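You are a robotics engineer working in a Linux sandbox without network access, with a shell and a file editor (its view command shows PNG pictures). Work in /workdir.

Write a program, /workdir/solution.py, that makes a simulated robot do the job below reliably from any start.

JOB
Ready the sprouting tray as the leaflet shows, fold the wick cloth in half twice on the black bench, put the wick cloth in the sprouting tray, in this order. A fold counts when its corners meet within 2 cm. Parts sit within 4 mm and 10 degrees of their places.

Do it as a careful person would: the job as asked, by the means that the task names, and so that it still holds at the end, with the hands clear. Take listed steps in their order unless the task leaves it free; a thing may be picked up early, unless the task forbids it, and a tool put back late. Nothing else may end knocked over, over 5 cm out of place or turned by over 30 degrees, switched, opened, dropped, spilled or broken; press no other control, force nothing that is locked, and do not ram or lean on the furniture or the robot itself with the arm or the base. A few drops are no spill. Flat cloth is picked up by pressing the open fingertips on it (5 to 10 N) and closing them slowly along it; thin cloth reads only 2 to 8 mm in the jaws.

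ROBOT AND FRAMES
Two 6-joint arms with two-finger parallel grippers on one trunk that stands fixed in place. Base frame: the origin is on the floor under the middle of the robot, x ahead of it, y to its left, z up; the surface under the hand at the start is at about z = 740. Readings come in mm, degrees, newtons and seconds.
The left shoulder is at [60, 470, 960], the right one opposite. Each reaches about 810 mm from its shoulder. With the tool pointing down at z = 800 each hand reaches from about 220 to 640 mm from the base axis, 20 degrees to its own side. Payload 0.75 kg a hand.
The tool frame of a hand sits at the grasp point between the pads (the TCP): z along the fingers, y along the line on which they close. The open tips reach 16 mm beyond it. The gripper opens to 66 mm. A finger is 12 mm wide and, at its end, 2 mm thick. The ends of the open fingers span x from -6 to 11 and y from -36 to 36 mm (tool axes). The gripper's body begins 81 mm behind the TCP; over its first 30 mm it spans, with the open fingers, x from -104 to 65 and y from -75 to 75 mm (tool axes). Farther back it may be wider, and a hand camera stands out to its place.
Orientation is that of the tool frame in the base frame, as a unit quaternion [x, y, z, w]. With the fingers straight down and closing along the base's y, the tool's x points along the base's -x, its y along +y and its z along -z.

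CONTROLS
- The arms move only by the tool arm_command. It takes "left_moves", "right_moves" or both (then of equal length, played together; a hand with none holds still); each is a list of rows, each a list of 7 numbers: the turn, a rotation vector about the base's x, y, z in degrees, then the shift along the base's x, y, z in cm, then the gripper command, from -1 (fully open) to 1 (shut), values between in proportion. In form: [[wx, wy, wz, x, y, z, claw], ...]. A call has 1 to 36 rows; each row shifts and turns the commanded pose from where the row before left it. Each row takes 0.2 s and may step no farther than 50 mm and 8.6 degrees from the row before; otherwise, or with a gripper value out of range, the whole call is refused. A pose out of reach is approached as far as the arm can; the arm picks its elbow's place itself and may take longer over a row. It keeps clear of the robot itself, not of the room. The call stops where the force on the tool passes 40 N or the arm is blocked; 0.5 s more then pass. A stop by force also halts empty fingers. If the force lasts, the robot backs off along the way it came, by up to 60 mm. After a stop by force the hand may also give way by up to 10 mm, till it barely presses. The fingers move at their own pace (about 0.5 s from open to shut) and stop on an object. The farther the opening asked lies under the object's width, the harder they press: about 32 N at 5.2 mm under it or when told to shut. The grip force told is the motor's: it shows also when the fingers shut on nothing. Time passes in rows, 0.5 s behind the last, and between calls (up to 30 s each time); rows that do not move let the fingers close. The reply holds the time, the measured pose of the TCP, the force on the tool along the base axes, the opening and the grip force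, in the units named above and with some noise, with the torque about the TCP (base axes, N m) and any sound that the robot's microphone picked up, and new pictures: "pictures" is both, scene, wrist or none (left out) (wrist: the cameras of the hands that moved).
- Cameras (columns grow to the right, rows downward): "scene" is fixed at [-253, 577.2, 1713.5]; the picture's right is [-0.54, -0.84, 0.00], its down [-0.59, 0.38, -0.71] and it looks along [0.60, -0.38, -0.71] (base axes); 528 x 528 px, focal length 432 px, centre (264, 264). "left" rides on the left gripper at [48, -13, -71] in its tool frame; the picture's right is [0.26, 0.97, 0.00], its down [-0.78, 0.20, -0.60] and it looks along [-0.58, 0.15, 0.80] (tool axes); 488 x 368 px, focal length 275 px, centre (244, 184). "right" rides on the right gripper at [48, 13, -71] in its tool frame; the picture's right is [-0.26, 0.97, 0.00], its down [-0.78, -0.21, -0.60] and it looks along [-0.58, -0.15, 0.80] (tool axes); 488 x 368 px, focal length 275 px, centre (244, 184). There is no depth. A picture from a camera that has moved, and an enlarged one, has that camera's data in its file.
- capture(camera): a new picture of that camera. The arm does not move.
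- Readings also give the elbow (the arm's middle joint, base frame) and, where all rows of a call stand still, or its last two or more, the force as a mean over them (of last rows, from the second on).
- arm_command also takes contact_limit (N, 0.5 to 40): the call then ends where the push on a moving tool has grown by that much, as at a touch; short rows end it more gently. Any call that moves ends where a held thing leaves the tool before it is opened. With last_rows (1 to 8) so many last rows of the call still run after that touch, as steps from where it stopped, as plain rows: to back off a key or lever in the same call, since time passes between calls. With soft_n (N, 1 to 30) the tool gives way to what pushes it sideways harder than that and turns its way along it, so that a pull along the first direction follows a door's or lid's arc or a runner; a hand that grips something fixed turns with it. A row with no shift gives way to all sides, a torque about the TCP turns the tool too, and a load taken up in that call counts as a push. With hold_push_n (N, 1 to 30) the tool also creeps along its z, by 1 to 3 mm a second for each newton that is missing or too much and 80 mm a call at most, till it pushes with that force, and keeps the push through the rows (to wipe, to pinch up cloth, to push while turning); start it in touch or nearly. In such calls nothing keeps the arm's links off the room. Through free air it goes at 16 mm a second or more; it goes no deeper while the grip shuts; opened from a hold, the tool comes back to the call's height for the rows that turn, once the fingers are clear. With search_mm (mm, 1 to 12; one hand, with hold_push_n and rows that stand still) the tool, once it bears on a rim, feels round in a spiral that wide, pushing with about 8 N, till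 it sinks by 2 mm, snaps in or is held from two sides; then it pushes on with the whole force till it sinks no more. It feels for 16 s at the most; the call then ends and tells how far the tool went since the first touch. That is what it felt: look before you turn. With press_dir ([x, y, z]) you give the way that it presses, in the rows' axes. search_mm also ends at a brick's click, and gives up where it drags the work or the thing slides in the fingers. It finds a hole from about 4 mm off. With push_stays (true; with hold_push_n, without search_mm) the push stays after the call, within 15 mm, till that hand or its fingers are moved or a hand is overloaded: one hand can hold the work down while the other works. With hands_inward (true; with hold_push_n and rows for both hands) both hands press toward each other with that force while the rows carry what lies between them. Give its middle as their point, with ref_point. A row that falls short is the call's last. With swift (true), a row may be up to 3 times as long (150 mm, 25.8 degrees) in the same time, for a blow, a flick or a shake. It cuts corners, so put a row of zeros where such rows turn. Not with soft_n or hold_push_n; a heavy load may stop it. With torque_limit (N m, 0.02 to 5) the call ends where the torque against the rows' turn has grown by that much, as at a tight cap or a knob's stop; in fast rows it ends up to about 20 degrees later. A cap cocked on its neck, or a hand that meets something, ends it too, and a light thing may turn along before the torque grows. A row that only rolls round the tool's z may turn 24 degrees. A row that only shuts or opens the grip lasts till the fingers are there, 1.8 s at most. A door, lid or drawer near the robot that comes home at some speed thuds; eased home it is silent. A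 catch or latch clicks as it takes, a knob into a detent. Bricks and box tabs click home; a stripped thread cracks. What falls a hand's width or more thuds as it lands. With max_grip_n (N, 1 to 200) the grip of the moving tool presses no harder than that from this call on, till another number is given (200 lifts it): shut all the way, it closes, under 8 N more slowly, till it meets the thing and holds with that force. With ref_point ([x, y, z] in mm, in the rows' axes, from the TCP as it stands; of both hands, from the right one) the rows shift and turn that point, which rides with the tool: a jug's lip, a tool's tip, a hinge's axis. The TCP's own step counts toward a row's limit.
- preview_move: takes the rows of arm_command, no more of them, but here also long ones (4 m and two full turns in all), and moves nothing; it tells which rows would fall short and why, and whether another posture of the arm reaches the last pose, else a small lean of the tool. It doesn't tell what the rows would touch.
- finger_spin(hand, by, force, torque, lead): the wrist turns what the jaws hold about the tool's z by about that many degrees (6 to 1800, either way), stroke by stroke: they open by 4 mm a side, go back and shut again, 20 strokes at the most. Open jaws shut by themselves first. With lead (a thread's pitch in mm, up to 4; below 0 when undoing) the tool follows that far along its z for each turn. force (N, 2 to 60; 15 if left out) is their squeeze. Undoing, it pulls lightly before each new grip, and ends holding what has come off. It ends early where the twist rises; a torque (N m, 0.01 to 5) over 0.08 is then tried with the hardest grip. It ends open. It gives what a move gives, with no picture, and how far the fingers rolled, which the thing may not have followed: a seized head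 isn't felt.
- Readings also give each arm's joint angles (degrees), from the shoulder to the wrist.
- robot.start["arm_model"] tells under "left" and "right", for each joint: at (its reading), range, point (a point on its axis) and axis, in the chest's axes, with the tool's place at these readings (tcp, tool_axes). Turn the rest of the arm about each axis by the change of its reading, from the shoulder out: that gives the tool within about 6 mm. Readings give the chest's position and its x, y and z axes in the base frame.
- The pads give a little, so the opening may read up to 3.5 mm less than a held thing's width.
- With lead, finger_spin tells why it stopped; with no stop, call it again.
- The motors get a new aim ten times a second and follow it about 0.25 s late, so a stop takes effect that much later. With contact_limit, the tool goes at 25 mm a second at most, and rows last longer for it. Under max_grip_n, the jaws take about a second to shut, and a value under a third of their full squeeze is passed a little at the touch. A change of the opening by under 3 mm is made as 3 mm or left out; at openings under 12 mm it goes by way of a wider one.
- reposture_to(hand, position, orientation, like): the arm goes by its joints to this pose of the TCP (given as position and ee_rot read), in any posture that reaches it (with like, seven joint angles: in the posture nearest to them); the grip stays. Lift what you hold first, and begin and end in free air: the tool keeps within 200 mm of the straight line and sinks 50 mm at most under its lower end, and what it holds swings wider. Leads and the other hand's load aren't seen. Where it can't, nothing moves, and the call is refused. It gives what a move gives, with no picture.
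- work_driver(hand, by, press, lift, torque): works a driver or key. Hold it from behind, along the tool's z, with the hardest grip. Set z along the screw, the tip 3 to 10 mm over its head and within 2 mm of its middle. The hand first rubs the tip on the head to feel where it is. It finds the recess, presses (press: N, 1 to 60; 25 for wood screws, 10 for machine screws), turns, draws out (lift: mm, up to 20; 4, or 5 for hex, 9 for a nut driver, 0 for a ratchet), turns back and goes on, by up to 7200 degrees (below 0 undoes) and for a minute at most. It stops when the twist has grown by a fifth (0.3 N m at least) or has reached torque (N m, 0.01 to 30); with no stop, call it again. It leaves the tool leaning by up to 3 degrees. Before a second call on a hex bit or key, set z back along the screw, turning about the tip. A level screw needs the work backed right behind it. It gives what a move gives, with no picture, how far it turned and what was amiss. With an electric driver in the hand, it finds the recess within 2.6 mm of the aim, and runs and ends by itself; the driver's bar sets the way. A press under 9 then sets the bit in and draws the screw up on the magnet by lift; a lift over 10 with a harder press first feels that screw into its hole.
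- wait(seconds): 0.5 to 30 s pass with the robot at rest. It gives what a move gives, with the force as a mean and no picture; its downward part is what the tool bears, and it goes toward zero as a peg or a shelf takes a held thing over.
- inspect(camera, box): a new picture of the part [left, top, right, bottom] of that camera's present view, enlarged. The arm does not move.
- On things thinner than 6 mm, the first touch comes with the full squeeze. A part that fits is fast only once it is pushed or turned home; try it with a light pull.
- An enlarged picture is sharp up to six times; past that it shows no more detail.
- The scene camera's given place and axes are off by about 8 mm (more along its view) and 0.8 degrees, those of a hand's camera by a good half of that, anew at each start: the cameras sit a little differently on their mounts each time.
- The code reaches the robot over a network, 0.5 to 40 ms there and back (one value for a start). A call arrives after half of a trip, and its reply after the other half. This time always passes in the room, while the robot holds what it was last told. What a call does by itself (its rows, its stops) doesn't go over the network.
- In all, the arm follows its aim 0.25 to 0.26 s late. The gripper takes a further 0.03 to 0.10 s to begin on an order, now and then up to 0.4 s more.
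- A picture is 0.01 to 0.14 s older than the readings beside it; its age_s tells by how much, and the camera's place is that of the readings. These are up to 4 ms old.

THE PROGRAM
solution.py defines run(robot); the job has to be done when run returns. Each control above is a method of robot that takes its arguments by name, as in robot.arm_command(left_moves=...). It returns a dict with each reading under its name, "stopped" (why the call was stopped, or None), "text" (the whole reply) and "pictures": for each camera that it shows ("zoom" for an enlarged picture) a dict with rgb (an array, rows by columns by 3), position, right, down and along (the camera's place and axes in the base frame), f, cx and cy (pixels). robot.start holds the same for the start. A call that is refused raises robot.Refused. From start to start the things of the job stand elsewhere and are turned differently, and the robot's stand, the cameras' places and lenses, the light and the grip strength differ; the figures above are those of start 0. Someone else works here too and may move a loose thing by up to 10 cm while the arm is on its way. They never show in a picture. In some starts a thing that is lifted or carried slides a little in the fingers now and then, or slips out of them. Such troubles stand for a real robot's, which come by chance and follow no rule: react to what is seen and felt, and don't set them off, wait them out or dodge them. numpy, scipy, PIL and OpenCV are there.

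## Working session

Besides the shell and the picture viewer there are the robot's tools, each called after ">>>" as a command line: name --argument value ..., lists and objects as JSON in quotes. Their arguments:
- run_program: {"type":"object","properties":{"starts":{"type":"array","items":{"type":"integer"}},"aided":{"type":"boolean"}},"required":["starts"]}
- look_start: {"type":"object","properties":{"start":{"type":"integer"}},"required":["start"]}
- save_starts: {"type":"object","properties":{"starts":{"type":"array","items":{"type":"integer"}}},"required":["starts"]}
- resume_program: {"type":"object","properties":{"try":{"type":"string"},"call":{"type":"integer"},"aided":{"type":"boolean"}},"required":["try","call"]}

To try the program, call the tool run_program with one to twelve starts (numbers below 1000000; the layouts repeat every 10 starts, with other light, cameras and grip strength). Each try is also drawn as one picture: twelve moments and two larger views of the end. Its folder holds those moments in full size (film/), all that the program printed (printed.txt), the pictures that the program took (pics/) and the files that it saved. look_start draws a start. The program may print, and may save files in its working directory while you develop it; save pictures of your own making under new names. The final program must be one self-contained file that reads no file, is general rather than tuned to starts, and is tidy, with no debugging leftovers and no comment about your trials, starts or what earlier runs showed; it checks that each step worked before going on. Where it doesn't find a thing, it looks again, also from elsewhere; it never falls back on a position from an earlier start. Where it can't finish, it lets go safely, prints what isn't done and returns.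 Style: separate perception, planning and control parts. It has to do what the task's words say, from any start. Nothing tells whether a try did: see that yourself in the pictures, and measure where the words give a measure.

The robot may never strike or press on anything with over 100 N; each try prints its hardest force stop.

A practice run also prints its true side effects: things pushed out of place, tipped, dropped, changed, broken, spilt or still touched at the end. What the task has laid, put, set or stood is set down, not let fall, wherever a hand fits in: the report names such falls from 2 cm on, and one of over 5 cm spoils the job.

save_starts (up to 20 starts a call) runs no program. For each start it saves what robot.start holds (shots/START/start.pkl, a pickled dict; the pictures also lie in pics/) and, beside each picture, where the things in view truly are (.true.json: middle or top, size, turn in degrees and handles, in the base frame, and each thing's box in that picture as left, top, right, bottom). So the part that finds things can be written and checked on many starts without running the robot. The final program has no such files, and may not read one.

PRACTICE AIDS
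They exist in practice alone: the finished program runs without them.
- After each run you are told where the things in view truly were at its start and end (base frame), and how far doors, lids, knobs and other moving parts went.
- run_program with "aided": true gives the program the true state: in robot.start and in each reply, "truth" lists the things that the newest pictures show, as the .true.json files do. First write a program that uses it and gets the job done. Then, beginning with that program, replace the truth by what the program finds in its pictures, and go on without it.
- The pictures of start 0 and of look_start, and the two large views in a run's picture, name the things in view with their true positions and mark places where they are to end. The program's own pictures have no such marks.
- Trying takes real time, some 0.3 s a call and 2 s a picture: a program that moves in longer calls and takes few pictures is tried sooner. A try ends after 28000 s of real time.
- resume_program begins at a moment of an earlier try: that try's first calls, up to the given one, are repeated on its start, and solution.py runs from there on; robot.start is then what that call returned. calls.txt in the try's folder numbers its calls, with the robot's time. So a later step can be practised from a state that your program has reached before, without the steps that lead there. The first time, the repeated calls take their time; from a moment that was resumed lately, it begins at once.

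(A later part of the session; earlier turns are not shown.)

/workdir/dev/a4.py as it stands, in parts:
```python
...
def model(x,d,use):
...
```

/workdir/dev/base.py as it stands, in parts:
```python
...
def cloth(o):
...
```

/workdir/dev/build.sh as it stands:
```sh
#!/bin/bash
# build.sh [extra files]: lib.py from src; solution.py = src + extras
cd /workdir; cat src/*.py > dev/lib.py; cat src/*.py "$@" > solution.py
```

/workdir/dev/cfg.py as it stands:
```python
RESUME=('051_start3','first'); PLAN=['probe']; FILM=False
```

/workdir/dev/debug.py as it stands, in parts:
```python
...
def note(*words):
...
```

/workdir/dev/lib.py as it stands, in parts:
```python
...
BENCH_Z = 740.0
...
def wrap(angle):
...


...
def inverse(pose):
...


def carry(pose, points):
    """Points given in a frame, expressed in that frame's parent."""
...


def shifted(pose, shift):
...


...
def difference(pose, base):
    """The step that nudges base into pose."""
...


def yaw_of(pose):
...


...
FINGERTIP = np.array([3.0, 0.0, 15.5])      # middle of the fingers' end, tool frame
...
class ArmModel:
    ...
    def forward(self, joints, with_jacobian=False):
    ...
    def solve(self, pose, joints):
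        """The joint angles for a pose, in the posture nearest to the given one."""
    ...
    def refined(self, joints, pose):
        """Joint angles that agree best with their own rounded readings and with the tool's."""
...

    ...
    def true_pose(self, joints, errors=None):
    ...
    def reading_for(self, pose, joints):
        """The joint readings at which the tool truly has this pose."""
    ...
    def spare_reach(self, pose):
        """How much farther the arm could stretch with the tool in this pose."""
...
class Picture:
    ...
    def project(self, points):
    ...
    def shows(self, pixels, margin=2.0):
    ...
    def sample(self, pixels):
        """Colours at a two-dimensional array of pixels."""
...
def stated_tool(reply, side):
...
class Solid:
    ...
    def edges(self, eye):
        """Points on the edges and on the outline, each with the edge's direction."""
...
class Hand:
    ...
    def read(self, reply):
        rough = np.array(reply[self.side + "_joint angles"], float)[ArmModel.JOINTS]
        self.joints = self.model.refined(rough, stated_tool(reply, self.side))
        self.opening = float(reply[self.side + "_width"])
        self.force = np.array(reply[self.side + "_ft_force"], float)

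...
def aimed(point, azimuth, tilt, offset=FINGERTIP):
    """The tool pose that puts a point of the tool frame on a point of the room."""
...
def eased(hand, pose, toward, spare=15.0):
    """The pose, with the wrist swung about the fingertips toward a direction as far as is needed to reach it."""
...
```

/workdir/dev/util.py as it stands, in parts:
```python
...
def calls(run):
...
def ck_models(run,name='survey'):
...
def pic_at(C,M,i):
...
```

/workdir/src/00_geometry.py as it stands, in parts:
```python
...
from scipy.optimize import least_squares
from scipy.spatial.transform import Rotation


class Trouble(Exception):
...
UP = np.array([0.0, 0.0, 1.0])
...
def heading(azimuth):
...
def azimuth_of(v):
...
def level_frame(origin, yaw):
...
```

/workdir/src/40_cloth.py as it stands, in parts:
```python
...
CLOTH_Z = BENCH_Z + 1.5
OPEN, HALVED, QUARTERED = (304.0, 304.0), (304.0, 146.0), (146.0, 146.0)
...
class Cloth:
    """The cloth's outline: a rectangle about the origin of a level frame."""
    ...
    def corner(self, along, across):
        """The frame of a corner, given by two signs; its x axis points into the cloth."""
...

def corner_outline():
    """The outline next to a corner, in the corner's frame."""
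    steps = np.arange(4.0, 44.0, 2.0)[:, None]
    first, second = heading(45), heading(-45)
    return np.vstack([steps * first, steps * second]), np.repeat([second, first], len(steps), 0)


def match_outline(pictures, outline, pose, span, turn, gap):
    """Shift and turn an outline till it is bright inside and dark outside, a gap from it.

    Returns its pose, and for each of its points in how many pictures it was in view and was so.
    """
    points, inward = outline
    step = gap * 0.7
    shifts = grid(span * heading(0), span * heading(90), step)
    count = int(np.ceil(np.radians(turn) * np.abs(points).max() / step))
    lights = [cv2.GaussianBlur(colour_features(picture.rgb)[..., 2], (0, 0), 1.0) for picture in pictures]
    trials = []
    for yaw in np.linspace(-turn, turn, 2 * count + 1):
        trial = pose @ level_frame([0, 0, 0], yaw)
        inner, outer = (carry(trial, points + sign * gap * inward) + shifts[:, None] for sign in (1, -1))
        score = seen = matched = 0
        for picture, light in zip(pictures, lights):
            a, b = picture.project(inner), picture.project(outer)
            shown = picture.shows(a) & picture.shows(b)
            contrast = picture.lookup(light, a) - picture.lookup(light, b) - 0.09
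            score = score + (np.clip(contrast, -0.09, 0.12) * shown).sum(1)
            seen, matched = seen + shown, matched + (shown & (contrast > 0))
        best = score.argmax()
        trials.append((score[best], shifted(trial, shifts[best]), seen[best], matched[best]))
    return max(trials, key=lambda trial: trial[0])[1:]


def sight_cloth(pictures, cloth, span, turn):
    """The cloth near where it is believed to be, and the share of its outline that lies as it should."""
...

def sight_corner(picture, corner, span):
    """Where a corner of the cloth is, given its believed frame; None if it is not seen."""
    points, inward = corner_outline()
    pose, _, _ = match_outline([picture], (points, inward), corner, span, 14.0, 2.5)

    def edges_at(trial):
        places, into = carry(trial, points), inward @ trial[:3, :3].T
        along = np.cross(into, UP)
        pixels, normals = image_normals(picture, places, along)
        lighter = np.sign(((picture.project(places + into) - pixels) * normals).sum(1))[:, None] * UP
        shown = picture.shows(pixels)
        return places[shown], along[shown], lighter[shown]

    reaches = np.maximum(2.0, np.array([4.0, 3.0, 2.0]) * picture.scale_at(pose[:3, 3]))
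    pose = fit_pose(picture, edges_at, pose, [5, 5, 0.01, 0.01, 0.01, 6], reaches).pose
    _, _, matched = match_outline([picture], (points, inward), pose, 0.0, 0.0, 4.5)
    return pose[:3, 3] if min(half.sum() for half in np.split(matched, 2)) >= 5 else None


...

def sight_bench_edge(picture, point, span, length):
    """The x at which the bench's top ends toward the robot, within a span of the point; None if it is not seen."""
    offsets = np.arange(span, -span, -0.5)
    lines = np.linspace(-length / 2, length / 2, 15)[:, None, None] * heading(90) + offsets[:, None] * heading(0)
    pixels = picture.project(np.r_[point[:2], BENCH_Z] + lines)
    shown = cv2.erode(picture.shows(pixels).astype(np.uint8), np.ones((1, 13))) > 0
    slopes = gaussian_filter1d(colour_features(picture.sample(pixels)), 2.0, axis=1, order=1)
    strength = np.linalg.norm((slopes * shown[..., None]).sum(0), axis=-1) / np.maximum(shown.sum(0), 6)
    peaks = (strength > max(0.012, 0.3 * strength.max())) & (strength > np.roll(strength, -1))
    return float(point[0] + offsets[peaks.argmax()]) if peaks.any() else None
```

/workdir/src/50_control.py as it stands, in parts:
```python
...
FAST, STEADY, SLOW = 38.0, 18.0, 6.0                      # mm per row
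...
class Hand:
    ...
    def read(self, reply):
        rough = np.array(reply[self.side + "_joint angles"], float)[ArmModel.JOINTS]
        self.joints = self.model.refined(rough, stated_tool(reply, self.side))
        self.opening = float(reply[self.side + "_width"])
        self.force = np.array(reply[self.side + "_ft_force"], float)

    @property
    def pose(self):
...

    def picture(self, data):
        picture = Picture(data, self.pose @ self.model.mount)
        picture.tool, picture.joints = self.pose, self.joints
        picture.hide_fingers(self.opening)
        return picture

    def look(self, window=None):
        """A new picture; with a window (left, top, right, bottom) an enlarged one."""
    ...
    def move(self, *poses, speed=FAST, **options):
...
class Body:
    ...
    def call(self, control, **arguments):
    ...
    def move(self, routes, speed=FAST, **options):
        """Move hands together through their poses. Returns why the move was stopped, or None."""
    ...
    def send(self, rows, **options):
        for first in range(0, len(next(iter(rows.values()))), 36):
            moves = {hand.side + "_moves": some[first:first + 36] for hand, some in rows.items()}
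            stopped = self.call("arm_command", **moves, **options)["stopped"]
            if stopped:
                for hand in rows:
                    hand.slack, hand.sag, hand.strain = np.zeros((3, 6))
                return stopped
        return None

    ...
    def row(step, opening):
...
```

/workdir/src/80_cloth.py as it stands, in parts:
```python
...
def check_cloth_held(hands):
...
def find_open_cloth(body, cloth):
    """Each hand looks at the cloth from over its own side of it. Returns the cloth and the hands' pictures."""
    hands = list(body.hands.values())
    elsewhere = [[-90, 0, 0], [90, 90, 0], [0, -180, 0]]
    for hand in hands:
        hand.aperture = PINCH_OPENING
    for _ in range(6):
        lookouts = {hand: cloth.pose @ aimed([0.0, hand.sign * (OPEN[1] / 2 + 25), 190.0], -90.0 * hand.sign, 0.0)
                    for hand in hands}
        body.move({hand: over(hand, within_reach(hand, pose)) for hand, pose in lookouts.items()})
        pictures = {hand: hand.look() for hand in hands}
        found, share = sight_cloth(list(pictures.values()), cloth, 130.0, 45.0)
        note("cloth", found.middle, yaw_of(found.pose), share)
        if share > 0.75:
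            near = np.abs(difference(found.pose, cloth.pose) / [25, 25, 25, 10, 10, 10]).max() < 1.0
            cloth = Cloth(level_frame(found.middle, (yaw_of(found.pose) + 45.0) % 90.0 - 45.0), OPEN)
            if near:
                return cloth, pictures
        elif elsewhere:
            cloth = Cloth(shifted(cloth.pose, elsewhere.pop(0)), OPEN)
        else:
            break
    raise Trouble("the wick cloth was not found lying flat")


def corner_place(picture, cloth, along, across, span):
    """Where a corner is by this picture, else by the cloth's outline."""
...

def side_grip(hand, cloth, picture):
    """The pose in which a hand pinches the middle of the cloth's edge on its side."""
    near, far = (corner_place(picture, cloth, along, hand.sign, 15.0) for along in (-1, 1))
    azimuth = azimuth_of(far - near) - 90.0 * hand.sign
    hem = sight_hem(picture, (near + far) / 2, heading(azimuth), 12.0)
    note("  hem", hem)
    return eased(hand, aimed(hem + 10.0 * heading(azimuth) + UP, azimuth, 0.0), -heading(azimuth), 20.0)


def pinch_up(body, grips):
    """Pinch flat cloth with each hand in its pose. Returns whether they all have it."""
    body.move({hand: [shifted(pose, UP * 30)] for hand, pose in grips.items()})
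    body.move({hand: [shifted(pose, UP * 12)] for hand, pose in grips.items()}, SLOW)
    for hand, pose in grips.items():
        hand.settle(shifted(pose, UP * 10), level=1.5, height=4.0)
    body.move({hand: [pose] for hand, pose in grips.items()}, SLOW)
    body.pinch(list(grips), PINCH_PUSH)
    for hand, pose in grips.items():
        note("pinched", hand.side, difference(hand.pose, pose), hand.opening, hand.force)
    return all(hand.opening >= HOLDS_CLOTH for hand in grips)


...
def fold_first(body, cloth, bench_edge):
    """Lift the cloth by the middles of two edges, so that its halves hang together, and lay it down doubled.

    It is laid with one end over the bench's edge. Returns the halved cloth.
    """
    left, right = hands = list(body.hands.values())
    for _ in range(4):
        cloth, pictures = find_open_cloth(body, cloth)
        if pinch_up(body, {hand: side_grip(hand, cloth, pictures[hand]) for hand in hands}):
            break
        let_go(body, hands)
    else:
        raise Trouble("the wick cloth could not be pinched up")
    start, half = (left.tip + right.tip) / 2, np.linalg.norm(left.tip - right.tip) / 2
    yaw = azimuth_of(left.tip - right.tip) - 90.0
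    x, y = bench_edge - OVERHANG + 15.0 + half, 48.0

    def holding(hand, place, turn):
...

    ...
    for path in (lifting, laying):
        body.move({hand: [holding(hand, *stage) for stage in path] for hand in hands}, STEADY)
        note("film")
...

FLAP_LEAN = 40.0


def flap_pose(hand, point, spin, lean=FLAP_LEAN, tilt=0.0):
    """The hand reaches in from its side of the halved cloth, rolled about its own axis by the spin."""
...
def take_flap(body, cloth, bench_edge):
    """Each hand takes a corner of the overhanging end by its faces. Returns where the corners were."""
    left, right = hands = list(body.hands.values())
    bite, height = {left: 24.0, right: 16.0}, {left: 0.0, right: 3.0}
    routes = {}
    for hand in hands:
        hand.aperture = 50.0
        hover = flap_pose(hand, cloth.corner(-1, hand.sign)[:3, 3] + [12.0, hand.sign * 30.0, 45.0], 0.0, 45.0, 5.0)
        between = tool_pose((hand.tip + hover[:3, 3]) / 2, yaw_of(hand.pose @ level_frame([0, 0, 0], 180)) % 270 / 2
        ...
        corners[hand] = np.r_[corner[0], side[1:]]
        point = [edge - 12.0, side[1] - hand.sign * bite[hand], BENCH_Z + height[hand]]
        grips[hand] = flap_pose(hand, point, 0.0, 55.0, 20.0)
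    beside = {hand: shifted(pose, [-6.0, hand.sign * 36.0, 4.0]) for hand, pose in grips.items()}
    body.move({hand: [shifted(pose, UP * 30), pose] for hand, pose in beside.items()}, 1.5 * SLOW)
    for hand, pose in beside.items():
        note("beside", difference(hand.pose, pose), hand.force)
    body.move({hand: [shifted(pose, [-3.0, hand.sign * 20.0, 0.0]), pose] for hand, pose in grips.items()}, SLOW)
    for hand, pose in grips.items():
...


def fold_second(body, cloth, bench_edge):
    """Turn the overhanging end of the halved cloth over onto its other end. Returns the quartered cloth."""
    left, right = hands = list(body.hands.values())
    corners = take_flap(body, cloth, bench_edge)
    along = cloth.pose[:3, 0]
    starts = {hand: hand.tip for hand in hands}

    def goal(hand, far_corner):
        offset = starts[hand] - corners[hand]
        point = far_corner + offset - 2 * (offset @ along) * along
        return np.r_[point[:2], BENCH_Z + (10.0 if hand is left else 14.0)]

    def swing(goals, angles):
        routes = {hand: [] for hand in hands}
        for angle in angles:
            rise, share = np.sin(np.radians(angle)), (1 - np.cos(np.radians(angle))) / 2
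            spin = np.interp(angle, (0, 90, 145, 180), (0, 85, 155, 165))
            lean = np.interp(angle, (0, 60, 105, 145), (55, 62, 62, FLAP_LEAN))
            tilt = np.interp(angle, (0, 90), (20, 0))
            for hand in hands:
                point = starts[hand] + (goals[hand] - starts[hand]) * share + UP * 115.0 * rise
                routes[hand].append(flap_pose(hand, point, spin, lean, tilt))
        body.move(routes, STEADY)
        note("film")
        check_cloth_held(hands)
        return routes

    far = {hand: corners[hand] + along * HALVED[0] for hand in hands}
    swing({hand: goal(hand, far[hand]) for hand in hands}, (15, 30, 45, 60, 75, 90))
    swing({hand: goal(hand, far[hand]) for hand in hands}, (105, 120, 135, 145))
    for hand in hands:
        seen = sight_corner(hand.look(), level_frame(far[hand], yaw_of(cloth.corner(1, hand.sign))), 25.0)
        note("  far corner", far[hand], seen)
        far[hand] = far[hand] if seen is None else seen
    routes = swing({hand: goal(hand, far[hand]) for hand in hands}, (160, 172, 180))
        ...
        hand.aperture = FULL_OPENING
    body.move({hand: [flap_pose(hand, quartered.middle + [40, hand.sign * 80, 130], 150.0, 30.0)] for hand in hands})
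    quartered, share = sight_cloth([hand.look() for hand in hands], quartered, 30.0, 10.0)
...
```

```bash
cd /workdir/dev; python3 - <<'E'
from util import *
C=calls('050_start3')
print(C[0][2]['arm_model']['left']['range'])
for i,(n,k,o,p) in enumerate(C):
    if n=='arm_command': print(i+169,np.array(o['left_joint angles'])[[0,1,3,4,5,6]].round(),np.array(o['right_joint angles'])[[0,1,3,4,5,6]].round(),np.round(o['left_position']),o['time_s'],len(k.get('left_moves',[])))
E
```

```text
[[-175.0, 175.0], [-104.0, 70.0], [0.0, 0.0], [2.0, 178.0], [-175.0, 175.0], [-105.0, 126.0], [-175.0, 175.0]]
170 [ 42.   3. 113.   2.  65. -50.] [ 12.  -4. 103.  -1.  81.  -1.] [309. 237. 924.] 238.0 16
172 [ 39.  43.  48.   1.  91. -52.] [ 30.  29.  72.  -0.  81. -64.] [479. 123. 940.] 241.8 15
175 [ 43.  55.  52.   0.  72. -47.] [ 33.  42.  78.  -1.  60. -62.] [474.  80. 792.] 245.9 7
176 [ 43.  58.  51.   1.  71. -47.] [ 33.  45.  78.  -1.  58. -61.] [476.  84. 766.] 247.7 6
177 [ 42.  59.  51.   1.  71. -47.] [ 33.  45.  78.  -1.  58. -61.] [477.  82. 766.] 248.5 1
178 [ 43.  59.  51.   0.  70. -47.] [ 33.  46.  77.  -1.  57. -61.] [478.  79. 762.] 249.6 3
179 [ 43.  59.  51.   0.  70. -47.] [ 33.  47.  77.  -1.  58. -61.] [476.  81. 758.] 250.6 2
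180 [ 43.  59.  51.   0.  70. -47.] [ 33.  47.  77.  -1.  58. -61.] [475.  80. 757.] 258.3 6
181 [67. 32. 71. -0. 79. 58.] [  40.   54.   36.   12.   75. -137.] [253.  16. 916.] 266.5 36
182 [66. 26. 82.  0. 74. 65.] [  42.   59.   32.   23.   62. -149.] [249.  49. 913.] 268.5 7
184 [71. 62. 46.  4. 62. 69.] [  37.   60.   47.   -0.   74. -148.] [ 243. -111.  756.] 272.4 16
186 [71. 62. 46.  4. 62. 68.] [  37.   60.   47.   -0.   74. -147.] [ 243. -112.  756.] 273.4 1
187 [71. 57. 42.  4. 71. 68.] [  37.   56.   41.   -0.   83. -147.] [ 243. -115.  824.] 275.6 8
188 [70. 48. 43.  1. 89. 69.] [  38.   54.   35.    9.   80. -146.] [247. -60. 913.] 277.1 4
192 [ 56.  22. 127. 103.  22. -41.] [ 43.  12. 142.  89.  30. -45.] [242.  71. 809.] 284.7 31
195 [ 58.  29. 120. 102.  21. -39.] [ 46.  21. 138. 110.  30. -64.] [248.  44. 784.] 286.4 4
196 [ 60.  37. 114. 109.  20. -44.] [ 49.  29. 134. 119.  30. -70.] [249.  15. 752.] 289.1 10
199 [ 60.  37. 113. 108.  20. -43.] [ 49.  29. 134. 118.  30. -69.] [249.  14. 752.] 290.9 4
202 [ 41.  35. 101.  97.  41.  46.] [ 28.  26. 117.  91.  52.  35.] [389.  14. 863.] 297.9 30
204 [ 37.  54.  57.  41.  51. 169.] [ 26.  40.  84.  48.  50. 146.] [501.   6. 826.] 303.8 25
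208 [ 38.  61.  55.  46.  46. 174.] [ 24.  47.  85.  56.  46. 145.] [501.  -5. 766.] 306.2 6
210 [ 38.  61.  55.  45.  46. 175.] [ 23.  47.  85.  55.  46. 145.] [498.  -7. 766.] 312.4 2
211 [ 33.  51.  67.  46.  48. 170.] [ 19.  39.  90.  51.  51. 145.] [509.  48. 811.] 315.2 11
212 [ 43.  42.  56.  13.  73. 158.] [ 30.  25.  86.  15.  64. 140.] [451.  47. 908.] 317.8 10
```

```bash
cd /workdir; python3 - <<'E'
p='src/50_control.py'; s=open(p).read()
s=s.replace('''            stopped = self.call("arm_command", **moves, **options)["stopped"]
''','''            reply = self.call("arm_command", **moves, **options)
            stopped = reply["stopped"] or ("out of reach" if "out of reach" in reply["text"] else None)
''')
s=s.replace('''    def picture(self, data):''','''    def can_follow(self, *poses):
        """Whether the robot would go through the poses, which it does not where it would come too near itself."""
        joints = [self.joints]
        for pose in poses:
            joints.append(self.model.reading_for(pose, joints[-1]))
        aims = [self.model.forward(each) for each in joints]
        rows = [self.body.row(difference(b, a), self.aperture) for a, b in zip(aims, aims[1:])]
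        return "fall short" not in self.body.robot.preview_move(**{self.side + "_moves": rows})["text"]

    def picture(self, data):''')
open(p,'w').write(s)
p='src/80_cloth.py'; s=open(p).read()
s=s.replace("bite, height = {left: 24.0, right: 16.0}","bite, height = {left: 26.0, right: 18.0}")
s=s.replace("hand.aperture = 50.0","hand.aperture = 52.0")
s=s.replace("[12.0, hand.sign * 30.0, 45.0], 0.0, 45.0, 5.0)","[16.0, hand.sign * 30.0, 48.0], 0.0)")
s=s.replace('''        point = [edge - 12.0, side[1] - hand.sign * bite[hand], BENCH_Z + height[hand]]
        grips[hand] = flap_pose(hand, point, 0.0, 55.0, 20.0)
    beside = {hand: shifted(pose, [-6.0, hand.sign * 36.0, 4.0]) for hand, pose in grips.items()}
''','''        point = [edge - 19.0, side[1] - hand.sign * bite[hand], BENCH_Z + height[hand]]
        for lean, tilt in ((42.0, 3.0), (42.0, 0.0), (34.0, 0.0), (26.0, 0.0)):
            grips[hand] = flap_pose(hand, point, 0.0, lean, tilt)
            if hand.can_follow(shifted(grips[hand], [-5.0, hand.sign * 30.0, -3.0])):
                break
        note("  lean", lean, tilt)
    beside = {hand: shifted(pose, [-2.0, hand.sign * 30.0, 2.0]) for hand, pose in grips.items()}
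''')
s=s.replace("[shifted(pose, [-3.0, hand.sign * 20.0, 0.0]), pose]","[pose]")
s=s.replace('''(0, 85, 155, 165))''','''(0, 85, 148, 153))''')
s=s.replace('''(55, 62, 62, FLAP_LEAN))
            tilt = np.interp(angle, (0, 90), (20, 0))
''','''(FLAP_LEAN, 62, 62, FLAP_LEAN))
''').replace("flap_pose(hand, point, spin, lean, tilt))","flap_pose(hand, point, spin, lean))")
s=s.replace("130], 150.0, 30.0)","130], 145.0, 30.0)")
open(p,'w').write(s)
E
echo "RESUME=('051_start3','first'); PLAN=['second']; FILM=True" > dev/cfg.py; dev/build.sh dev/debug.py dev/cfg.py
cat > dev/rep.sh <<'E'
#!/bin/bash
# rep.sh pictures cols scale: notes and last pictures of the newest run
cd /workdir; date; r=$(ls runs | tail -1); echo "--- $r"; grep -v "== [a-c,e-z]" runs/$r/notes.txt | cut -c1-170 | sed 's/array//g'; cat runs/$r/printed.txt
python3 dev/mont.py a ${2:-5} ${3:-0.8} $(ls runs/$r/pics/*.png | grep -v _scene | tail -$1)
E
```

```text
(no output)
```

>>> resume_program --try "051_start3" --call 191 --aided true

```text
start 3: the program ran to its end; ended at 316 s after 27 calls; force stops 0; side effects: none; picture: runs/053_start3/film.png
truly, at the start (base frame, mm): sprouting tray middle [488.0, -394.0, 753.0], turned -87.0 degrees; drip feeder middle [664.0, 218.0, 789.0], turned -105.0 degrees; dial thermometer middle [479.0, 269.0, 769.0], turned -105.0 degrees; name stake middle [571.0, 244.0, 774.0], turned -105.0 degrees; moisture meter middle [525.0, 256.0, 769.0], turned -105.0 degrees; drip feeder middle [618.0, 231.0, 789.0], turned -105.0 degrees; wick cloth middle [486.0, -56.0, 740.0], its own corners [[325.0, 97.0, 741.0], [333.0, -206.0, 741.0], [637.0, -203.0, 741.0], [629.0, 99.0, 741.0]], 100% lying open; black bench top [615.0, -95.0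, 740.0], turned -90.0 degrees; sprouting tray top [466.0, -395.0, 744.0], turned -87.0 degrees
truly, at the end (base frame, mm): sprouting tray middle [486.0, -394.0, 753.0], turned -87.0 degrees; drip feeder middle [591.0, -296.0, 789.0], turned -85.0 degrees; dial thermometer middle [593.0, -342.0, 769.0], turned -86.0 degrees; name stake middle [596.0, -388.0, 774.0], turned -87.0 degrees; moisture meter middle [598.0, -434.0, 769.0], turned -88.0 degrees; drip feeder middle [601.0, -479.0, 789.0], turned -87.0 degrees; wick cloth middle [476.0, -61.0, 745.0], its own corners [[542.0, 14.0, 746.0], [531.0, 20.0, 741.0], [537.0, 21.0, 742.0], [525.0, 16.0, 750.0]], 26% lying open; black bench top [615.0, -95.0, 740.0], turned -90.0 degrees; sprouting tray top [465.0, -395.0, 744.0], turned -87.0 degrees; socket block middle [570.0, 246.0, 753.0], turned -105.0 degrees; leaflet middle [820.0, -319.0, 873.0], turned -84.0 degrees
```

```bash
cd /workdir; dev/rep.sh 12 4 0.9
```

```text
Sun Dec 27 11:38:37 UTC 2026
--- 053_start3
[193 285s]    TRUE [[238,15,735],[540,7,741],[547,7,741],[246,18,738]] top 755 open 0.52 spread 309
[193 285s]   corner -1 1.00 [245.7  28.3 741.5] [241.1  19.8 741.5]
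[193 285s]   edge 268.50 [286.5  22.7 741.5]
[194 285s]   lean 42.00 3.00
[195 285s]   corner -1 -1.00 [ 238.1 -117.5  741.5] [ 242.4 -119.6  741.5]
[195 285s]   edge 266.00 [ 284.  -122.5  741.5]
[196 285s]    text: right hand would fall short: row 1 (row 1: the arm would meet the robot's body; short by 15.0 mm and 2.0 degrees; no clear posture reaches the last po
[197 285s]   lean 42.00 0.00
[198 289s] beside [ 0.1  0.9 -0.8  0.2  0.  -0.1] [-1.   3.1  5.3]
[198 289s] beside [ 1.4  1.  -0.7 -0.4 -0.5 -0.3] [-1.3 -3.3  4.2]
[199 291s] at [ 0.1  0.5 -1.7  0.1 -0.3 -0.5] [-2.1  5.5  3.7]
[200 291s] at [ 0.3 -1.1  0.2 -0.2 -0.2  0.3] [-2.7 -4.7  3.4]
[202 293s] closed 1.60
[203 293s]    TRUE [[237,3,749],[531,9,741],[539,9,741],[245,8,758]] top 759 open 0.51 spread 302
[203 293s] closed 1.60
[206 300s]    TRUE [[385,-11,873],[527,11,741],[533,11,742],[388,5,863]] top 873 open 0.32 spread 150
[208 306s]    TRUE [[507,-21,829],[524,12,741],[531,13,742],[493,-6,829]] top 834 open 0.26 spread 42
[209 306s]   far corner [544.6   6.8 741.5] [534.1  17.4 741.5]
[210 306s]    TRUE [[507,-21,829],[524,12,741],[531,13,742],[493,-6,828]] top 834 open 0.26 spread 42
[210 306s]   far corner [ 546.  -138.4  741.5] [ 545.7 -133.5  741.5]
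[212 308s]    TRUE [[524,-10,770],[524,12,741],[531,13,741],[508,4,770]] top 770 open 0.26 spread 25
[212 308s] placed [-3.7 -4.2  4.  -0.7  0.2  0.4] [-8.5  1.6  4.1]
[212 308s] placed [-7.5  8.7 -1.6  0.1  0.1  0.5] [-8.3  0.3  4. ]
[216 316s]    TRUE [[542,14,746],[531,20,741],[537,21,742],[525,16,750]] top 771 open 0.26 spread 17
[217 316s] quartered [467.  -55.8 741.5] 7.00 0.86
[218 316s] == done second 
```

View /workdir/view/a.png

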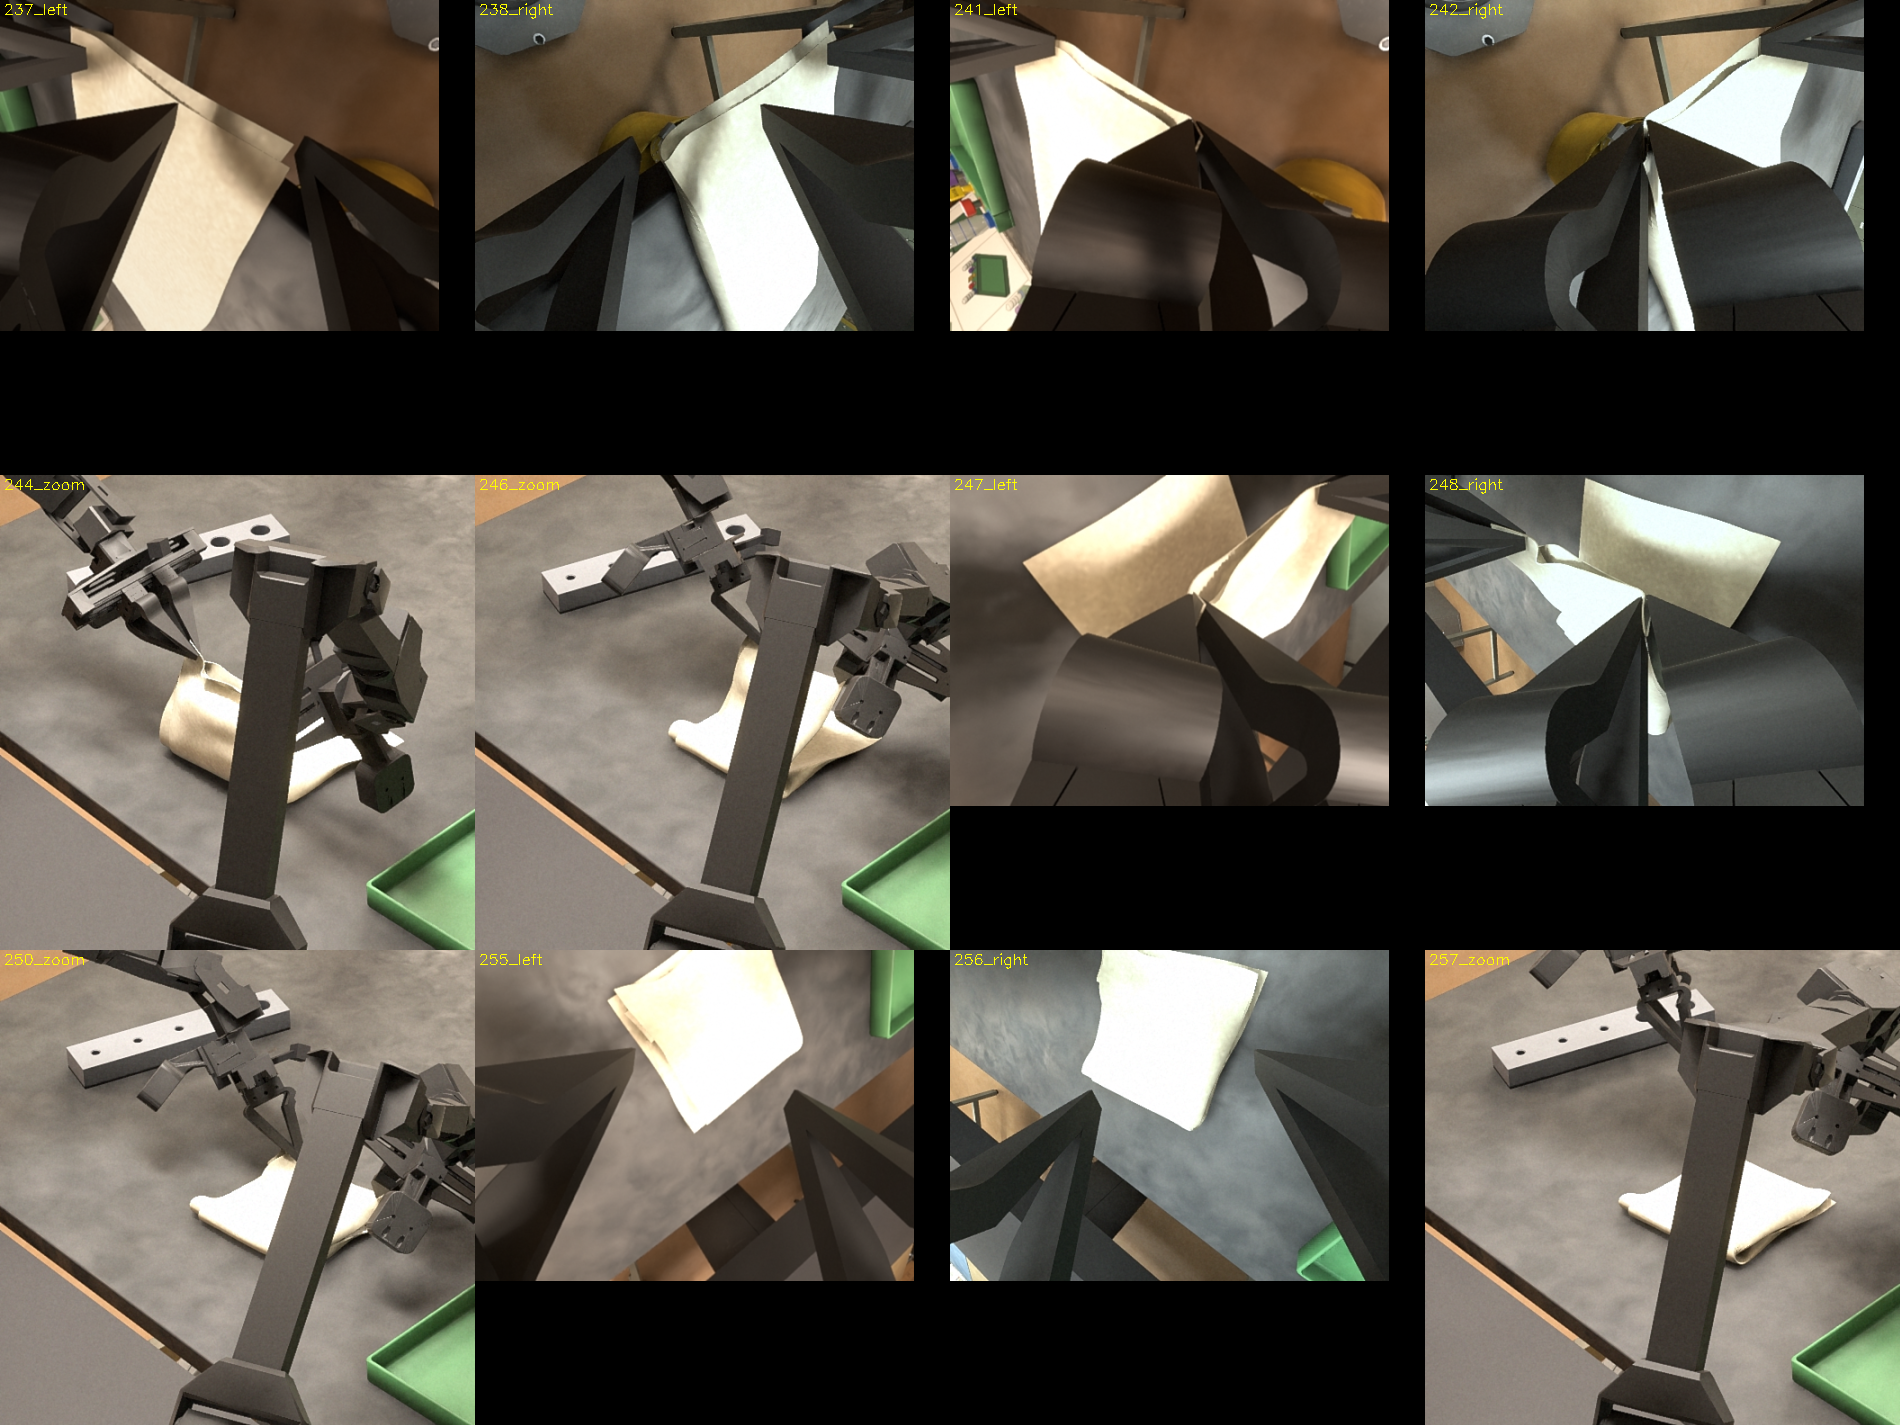

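```bash
cd /workdir/dev; cat > m5.py <<'E'
from util import *
run=sys.argv[1]; base=int(sys.argv[2])
M,_=ck_models(sys.argv[3] if len(sys.argv)>3 else '014_start3',sys.argv[4] if len(sys.argv)>4 else 'return')
C=calls(run)
for i,(n,k,o,p) in enumerate(C):
    if i and p and o['left_width']<10:
        c=np.array([t for t in o['truth'] if t['name']=='wick cloth'][0]['own_corners'])
        out=[]
        for h in('left','right'):
            m=M[h]; q=m.solve(stated_tool(o,h),np.array(o[h+'_joint angles'])[m.JOINTS]); T=m.true_pose(q)
            out+=[carry(T,FINGERTIP).round(),T[:3,2].round(2),round(m.spare_reach(T))]
            if h=='left': out.append((carry(inverse(T),c[[0,3]])-FINGERTIP).round().tolist())
        print(i+base,*out)
E
python3 m5.py 053_start3 191
```

```text
203 [249.  -4. 738.] [ 0.05 -0.67 -0.74] 169 [[12.0, -2.0, -13.0], [3.0, -5.0, -23.0]] [ 247. -104.  743.] [-0.    0.67 -0.74] 196
204 [249.  -4. 738.] [ 0.05 -0.67 -0.74] 169 [[12.0, -2.0, -13.0], [3.0, -5.0, -23.0]] [ 247. -104.  743.] [-0.    0.67 -0.74] 196
206 [390. -16. 857.] [ 0.01 -0.87 -0.5 ] 153 [[12.0, 4.0, -12.0], [-5.0, 2.0, -21.0]] [ 391. -107.  861.] [ 0.    0.87 -0.49] 216
208 [503. -22. 813.] [ 0.   -0.62 -0.78] 35 [[8.0, 6.0, -13.0], [-10.0, 4.0, -22.0]] [ 512. -114.  816.] [-0.01  0.63 -0.78] 98
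209 [503. -22. 813.] [ 0.   -0.62 -0.78] 35 [[8.0, 6.0, -13.0], [-10.0, 4.0, -22.0]] [ 512. -114.  816.] [-0.01  0.63 -0.78] 98
210 [503. -22. 813.] [ 0.   -0.62 -0.78] 35 [[8.0, 6.0, -13.0], [-10.0, 3.0, -22.0]] [ 512. -114.  816.] [-0.01  0.63 -0.78] 98
212 [519. -12. 754.] [ 0.   -0.65 -0.76] 18 [[8.0, 6.0, -14.0], [-11.0, 3.0, -23.0]] [ 535. -106.  752.] [-0.01  0.64 -0.76] 60
```

```bash
cd /workdir; python3 - <<'E'
p='src/40_cloth.py'; s=open(p).read()
a=s.index("def corner_outline"); b=s.index("def match_outline")
s=s[:a]+s[b:]
a=s.index("def sight_corner"); b=s.index("def sight_bench_edge")
s=s[:a]+'''def trace_hem(picture, start, along, inward, reach):
    """The line of the cloth's edge over 32 mm from a point near it: a point on it and its direction, or None."""
    steps, offsets = np.arange(4.0, 37.0, 2.0), np.arange(-reach, reach, 0.25)
    pixels = picture.project(start + steps[:, None, None] * along + offsets[:, None] * inward)
    light = picture.sample(pixels).mean(-1)
    slopes = gaussian_filter1d(light, 3.0, axis=1, order=1) * picture.shows(pixels)
    best = slopes.argmax(1)
    clear = (slopes.max(1) > 0.008 * light.max(1)) & (best > 0) & (best < len(offsets) - 1)
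    if clear.sum() < 6:
        return None
    slope, offset = theilslopes(offsets[best][clear], steps[clear], method="joint")[:2]
    if np.sum(clear & (np.abs(offsets[best] - offset - slope * steps) < 1.5)) < 6:
        return None
    return start + offset * inward, along + slope * inward


def sight_corner(picture, corner, span):
    """Where a corner of the cloth is, given its believed frame; None if it is not seen."""
    legs, steps = np.array([heading(45), heading(-45)]), np.arange(4.0, 44.0, 2.0)
    outline = ((legs[:, None] * steps[:, None]).reshape(-1, 3), np.repeat(legs[::-1], len(steps), 0))
    pose, _, _ = match_outline([picture], outline, corner, span, 14.0, 2.5)
    legs = legs @ pose[:3, :3].T
    hems = [trace_hem(picture, pose[:3, 3], along, inward, 8.0) for along, inward in (legs, legs[::-1])]
    if hems[0] is None or hems[1] is None:
        return None
    (first, one_way), (second, other_way) = hems
    return first + one_way * np.cross(second - first, other_way)[2] / np.cross(one_way, other_way)[2]


def sight_hem(picture, point, inward, span):
    """Where the cloth's edge passes the point, else the point itself."""
    along = np.cross(UP, inward)
    hem = trace_hem(picture, point - 20.0 * along, along, inward, span)
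    return point if hem is None else hem[0] + 20.0 * hem[1]


'''+s[b:]
open(p,'w').write(s)
p='src/00_geometry.py'; s=open(p).read()
s=s.replace("import Rotation\n","import Rotation\nfrom scipy.stats import theilslopes\n")
open(p,'w').write(s)
E
dev/build.sh dev/debug.py dev/cfg.py; cd dev; cat > m3.py <<'E'
from m1 import *
M,_=ck_models('014_start3','return')
for run,ii in (('050_start3',(2,4,5)),('051_start3',(2,4,5)),('048_start3',(3,4))):
    C=calls(run)
    for i in ii:
        p=pic_at(C,M,i); c,s=sight_cloth([p],Cloth(level_frame([480,-50,CLOTH_Z],0),OPEN),30,10)
        K=[sight_corner(p,c.corner(a,b),16) for a,b in((-1,1),(-1,-1),(1,-1),(1,1))]
        print(run,i,C[i][1],[None if k is None else k[:2].round(1).tolist() for k in K],end=' ')
        if all(k is not None for k in K): print('skew',round(azimuth_of(K[0]+K[3]-K[1]-K[2])-90-azimuth_of(K[2]+K[3]-K[0]-K[1]),2))
        else: print()
C=calls('053_start3'); c=Cloth(level_frame([393,-53,CLOTH_Z],-3),HALVED)
for i,a,b in((2,-1,1),(4,-1,-1),(18,1,1),(19,1,-1)):
    p=pic_at(C,M,i); k=sight_corner(p,c.corner(a,b),25); print(k, sight_hem(p,np.r_[290,k[1],741.5],heading(-90*b),16))
E
python3 m3.py
```

```text
050_start3 2 {'camera': 'left'} [[323.2, 97.8], [336.1, -201.7], None, None] 
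050_start3 4 {'camera': 'left'} [[323.8, 96.9], None, [641.8, -195.4], [630.1, 105.8]] 
050_start3 5 {'camera': 'right'} [None, [332.9, -204.4], [637.6, -198.3], [625.8, 104.1]] 
051_start3 2 {'camera': 'left'} [[323.9, 97.6], [336.8, -202.4], None, None] 
051_start3 4 {'camera': 'left'} [[323.1, 96.3], None, [641.4, -195.5], [629.5, 106.0]] 
051_start3 5 {'camera': 'right'} [None, [333.4, -203.6], [638.1, -198.0], [626.8, 105.3]] 
048_start3 3 {'camera': 'left'} [[323.4, 96.8], None, [640.9, -194.6], [629.1, 106.3]] 
048_start3 4 {'camera': 'right'} [None, [333.9, -203.9], None, [627.4, 105.0]] 
[240.48  23.78 741.5 ] [290.   23.4 741.5]
[ 242.8 -123.1  741.5] [ 290.   -120.83  741.5 ]
[533.91  17.69 741.5 ] [290.    17.69 741.5 ]
[ 545.85 -133.78  741.5 ] [ 290.   -133.78  741.5 ]
```

```bash
cd /workdir/dev; cat > m6.py <<'E'
from util import *
run=sys.argv[1]; base=int(sys.argv[2])
M,_=ck_models(sys.argv[3] if len(sys.argv)>3 else '014_start3',sys.argv[4] if len(sys.argv)>4 else 'return')
C=calls(run)
for i,(n,k,o,p) in enumerate(C):
    if n=='arm_command':
        out=[]
        for h in('left','right'):
            m=M[h]; q=m.solve(stated_tool(o,h),np.array(o[h+'_joint angles'])[m.JOINTS]); T=m.true_pose(q)
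            out+=[carry(T,FINGERTIP).round(1),q.round(),np.round(o[h+'_ft_force']),o[h+'_width']]
        print(i+base,o['time_s'],*[str(x).replace('. ',' ').replace('.]',']').replace('  ',' ') for x in out])
E
python3 m6.py 053_start3 191
```

```text
192 285.4 [257  63.2 793.4] [ 53 23 124 94 23 -34] [ 1 -2 3] 52.0 [ 250.1 -150.8 804.1] [ 42 14 137 84 31 -39] [1 0 3] 52.0
198 288.8 [247.6 27.6 741.2] [ 59 35 120 127 22 -63] [-1 3 5] 52.0 [ 246.5 -133.6 744.1] [ 46 29 137 121 34 -76] [-1 -3 4] 52.0
199 291.1 [249.5 -2.7 738.3] [ 61 38 113 122 20 -57] [-2 6 4] 52.0 [ 247.3 -105.6 743.1] [ 49 30 132 119 32 -71] [-3 -5 3] 52.0
202 293.3 [249.3 -3.8 738.1] [ 61 38 113 122 19 -57] [-2 4 4] 1.6 [ 247 -103.9 742.8] [ 49 30 132 120 32 -71] [-1 -3 4] 1.6
205 300.4 [390.2 -16 856.8] [42 36 97 95 40 50] [-5 3 3] 1.6 [ 391.2 -107.1 860.8] [ 28 27 115 91 52 36] [-6 -1 1] 1.6
207 305.8 [503.4 -21.7 812.8] [ 39 56 53 39 52 166] [-10  6  2] 1.6 [ 512.2 -113.8 816 ] [ 26 43 78 46 52 141] [-8 -1 1] 1.6
211 308.3 [519.4 -12.3 754.1] [ 37 64 50 45 48 163] [-8 2 4] 1.6 [ 535.5 -105.7 752.4] [ 25 54 70 50 50 142] [-8 0 4] 1.6
213 311.7 [512 -21.6 754.9] [ 38 64 50 45 48 163] [-2 2 0] 14.0 [ 551.5 -125.2 750.4] [ 23 55 70 50 50 141] [-0 -1 2] 14.4
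214 314.6 [528.4 45.2 795.1] [ 32 53 63 45 50 159] [ 9 -6 -5] 14.0 [ 547.3 -166.6 800.1] [ 19 46 76 47 55 141] [ 9 4 -4] 14.4
215 316.0 [509  23 871.3] [ 37 49 51 28 64 172] [ 1 -1 -5] 65.6 [ 511.1 -134.6 872.6] [ 27 36 76 31 59 153] [ 1 0 -4] 65.6
```

```bash
cd /workdir; python3 - <<'E'
p='src/50_control.py'; s=open(p).read()
s=s.replace('''        self.joints = self.model.refined(rough, stated_tool(reply, self.side))
''','''        joints = self.model.refined(rough, stated_tool(reply, self.side))
        if self.strain.any():
            self.strain = self.strain - (joints - self.joints)
        self.joints = joints
''')
open(p,'w').write(s)
p='src/80_cloth.py'; s=open(p).read()
a=s.index("def side_grip("); b=s.index("def pinch_up")
s=s[:a]+'''def side_grips(cloth, pictures):
    """The poses in which the hands pinch the ends of the first crease, which runs square to the side edges."""
    corners, skews = {}, []
    for hand, picture in pictures.items():
        corners[hand] = {along: corner_place(picture, cloth, along, hand.sign, 16.0) for along in (-1, 1)}
        side = azimuth_of(corners[hand][1] - corners[hand][-1])
        for along, own in corners[hand].items():
            opposite = sight_corner(picture, cloth.corner(along, -hand.sign), 16.0)
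            if opposite is not None:
                skews.append(wrap(azimuth_of((own - opposite) * hand.sign) - 90.0 - side))
    skew = np.clip(np.median(skews), -2.0, 2.0) if skews else 0.0
    note("  skew", np.array(skews) * 10)
    grips = {}
    for hand, picture in pictures.items():
        near, far = corners[hand].values()
        inward = heading(azimuth_of(far - near) - 90.0 * hand.sign)
        hem = sight_hem(picture, (near + far) / 2 + hand.sign * (far - near) / 2 * np.radians(skew), inward, 14.0)
        note("  hem", hem)
        grips[hand] = eased(hand, aimed(hem + 10.0 * inward + UP, azimuth_of(inward), 0.0), -inward, 20.0)
    return grips


'''+s[b:]
s=s.replace("pinch_up(body, {hand: side_grip(hand, cloth, pictures[hand]) for hand in hands})","pinch_up(body, side_grips(cloth, pictures))")
s=s.replace("for stage in path] for hand in hands}, STEADY)","for stage in path] for hand in hands}, STEADY, pressing=True)")
a=s.index("def fold_second("); b=s.index("    for hand in hands:\n        note(\"placed\"")
s=s[:a]+'''def fold_second(body, cloth, bench_edge):
    """Turn the overhanging end of the halved cloth over onto its other end. Returns the quartered cloth."""
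    left, right = hands = list(body.hands.values())
    corners = take_flap(body, cloth, bench_edge)
    along, across = cloth.pose[:3, :2].T
    starts = {hand: hand.tip - hand.sign * across * SLACK / 2 for hand in hands}
    far = {hand: corners[hand] + along * HALVED[0] for hand in hands}

    def swing(angles):
        sideways = (far[left] - corners[left]) @ across
        routes = {}
        for hand in hands:
            forward = (far[hand] + corners[hand] - 2 * starts[hand]) @ along - SPRING
            travel = forward * along + sideways * across + UP * 20.0
            routes[hand] = []
            for angle in angles:
                point = starts[hand] + travel * (1 - np.cos(np.radians(angle))) / 2 + UP * 110 * np.sin(np.radians(angle))
                spin = np.interp(angle, (0, 90, 145, 180), (0, 85, 148, 153))
                lean = np.interp(angle, (0, 60, 105, 145), (FLAP_LEAN, 62, 62, FLAP_LEAN))
                routes[hand].append(flap_pose(hand, point, spin, lean))
        body.move(routes, STEADY, pressing=True)
        note("swing", *(difference(hand.pose, routes[hand][-1])[:3] for hand in hands))
        note("film")
        check_cloth_held(hands)
        return routes

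    swing((2, 15, 30, 45, 60, 75, 90))
    swing((105, 120, 135, 145))
    for hand in hands:
        seen = sight_corner(hand.look(), level_frame(far[hand], yaw_of(cloth.corner(1, hand.sign))), 25.0)
        note("  far corner", far[hand], seen)
        far[hand] = far[hand] if seen is None else seen
    routes = swing((160, 172, 180))
'''+s[b:]
s=s.replace("FLAP_LEAN = 40.0\n","FLAP_LEAN = 40.0\nSLACK = 12.0            # given to the cloth between the hands\nSPRING = 4.0            # how far the turned half creeps on when it is let go\n")
s=s.replace("130], 145.0, 30.0)","130], 135.0, 35.0)")
open(p,'w').write(s)
E
echo "RESUME=('014_start3','return'); PLAN=['first','second']; FILM=True" > dev/cfg.py; dev/build.sh dev/debug.py dev/cfg.py; python3 -c "import solution"
```

```text
(no output)
```

>>> resume_program --try "014_start3" --call 169 --aided true

```text
start 3: the program ran to its end; ended at 318 s after 48 calls; force stops 0; side effects: none; picture: runs/054_start3/film.png
truly, at the start (base frame, mm): sprouting tray middle [488.0, -394.0, 753.0], turned -87.0 degrees; drip feeder middle [664.0, 218.0, 789.0], turned -105.0 degrees; dial thermometer middle [479.0, 269.0, 769.0], turned -105.0 degrees; name stake middle [571.0, 244.0, 774.0], turned -105.0 degrees; moisture meter middle [525.0, 256.0, 769.0], turned -105.0 degrees; drip feeder middle [618.0, 231.0, 789.0], turned -105.0 degrees; wick cloth middle [486.0, -56.0, 740.0], its own corners [[325.0, 97.0, 741.0], [333.0, -206.0, 741.0], [637.0, -203.0, 741.0], [629.0, 99.0, 741.0]], 100% lying open; black bench top [615.0, -95.0, 740.0], turned -90.0 degrees; sprouting tray top [466.0, -395.0, 744.0], turned -87.0 degrees
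truly, at the end (base frame, mm): sprouting tray middle [486.0, -394.0, 753.0], turned -87.0 degrees; drip feeder middle [591.0, -296.0, 789.0], turned -86.0 degrees; dial thermometer middle [593.0, -342.0, 769.0], turned -86.0 degrees; name stake middle [596.0, -388.0, 774.0], turned -87.0 degrees; moisture meter middle [598.0, -434.0, 769.0], turned -88.0 degrees; drip feeder middle [601.0, -479.0, 789.0], turned -87.0 degrees; wick cloth middle [473.0, -54.0, 746.0], its own corners [[538.0, 23.0, 747.0], [521.0, 23.0, 741.0], [526.0, 25.0, 742.0], [528.0, 23.0, 750.0]], 27% lying open; sprouting tray top [465.0, -395.0, 744.0], turned -87.0 degrees; socket block middle [570.0, 246.0, 753.0], turned -105.0 degrees; leaflet middle [820.0, -319.0, 873.0], turned -84.0 degrees
```

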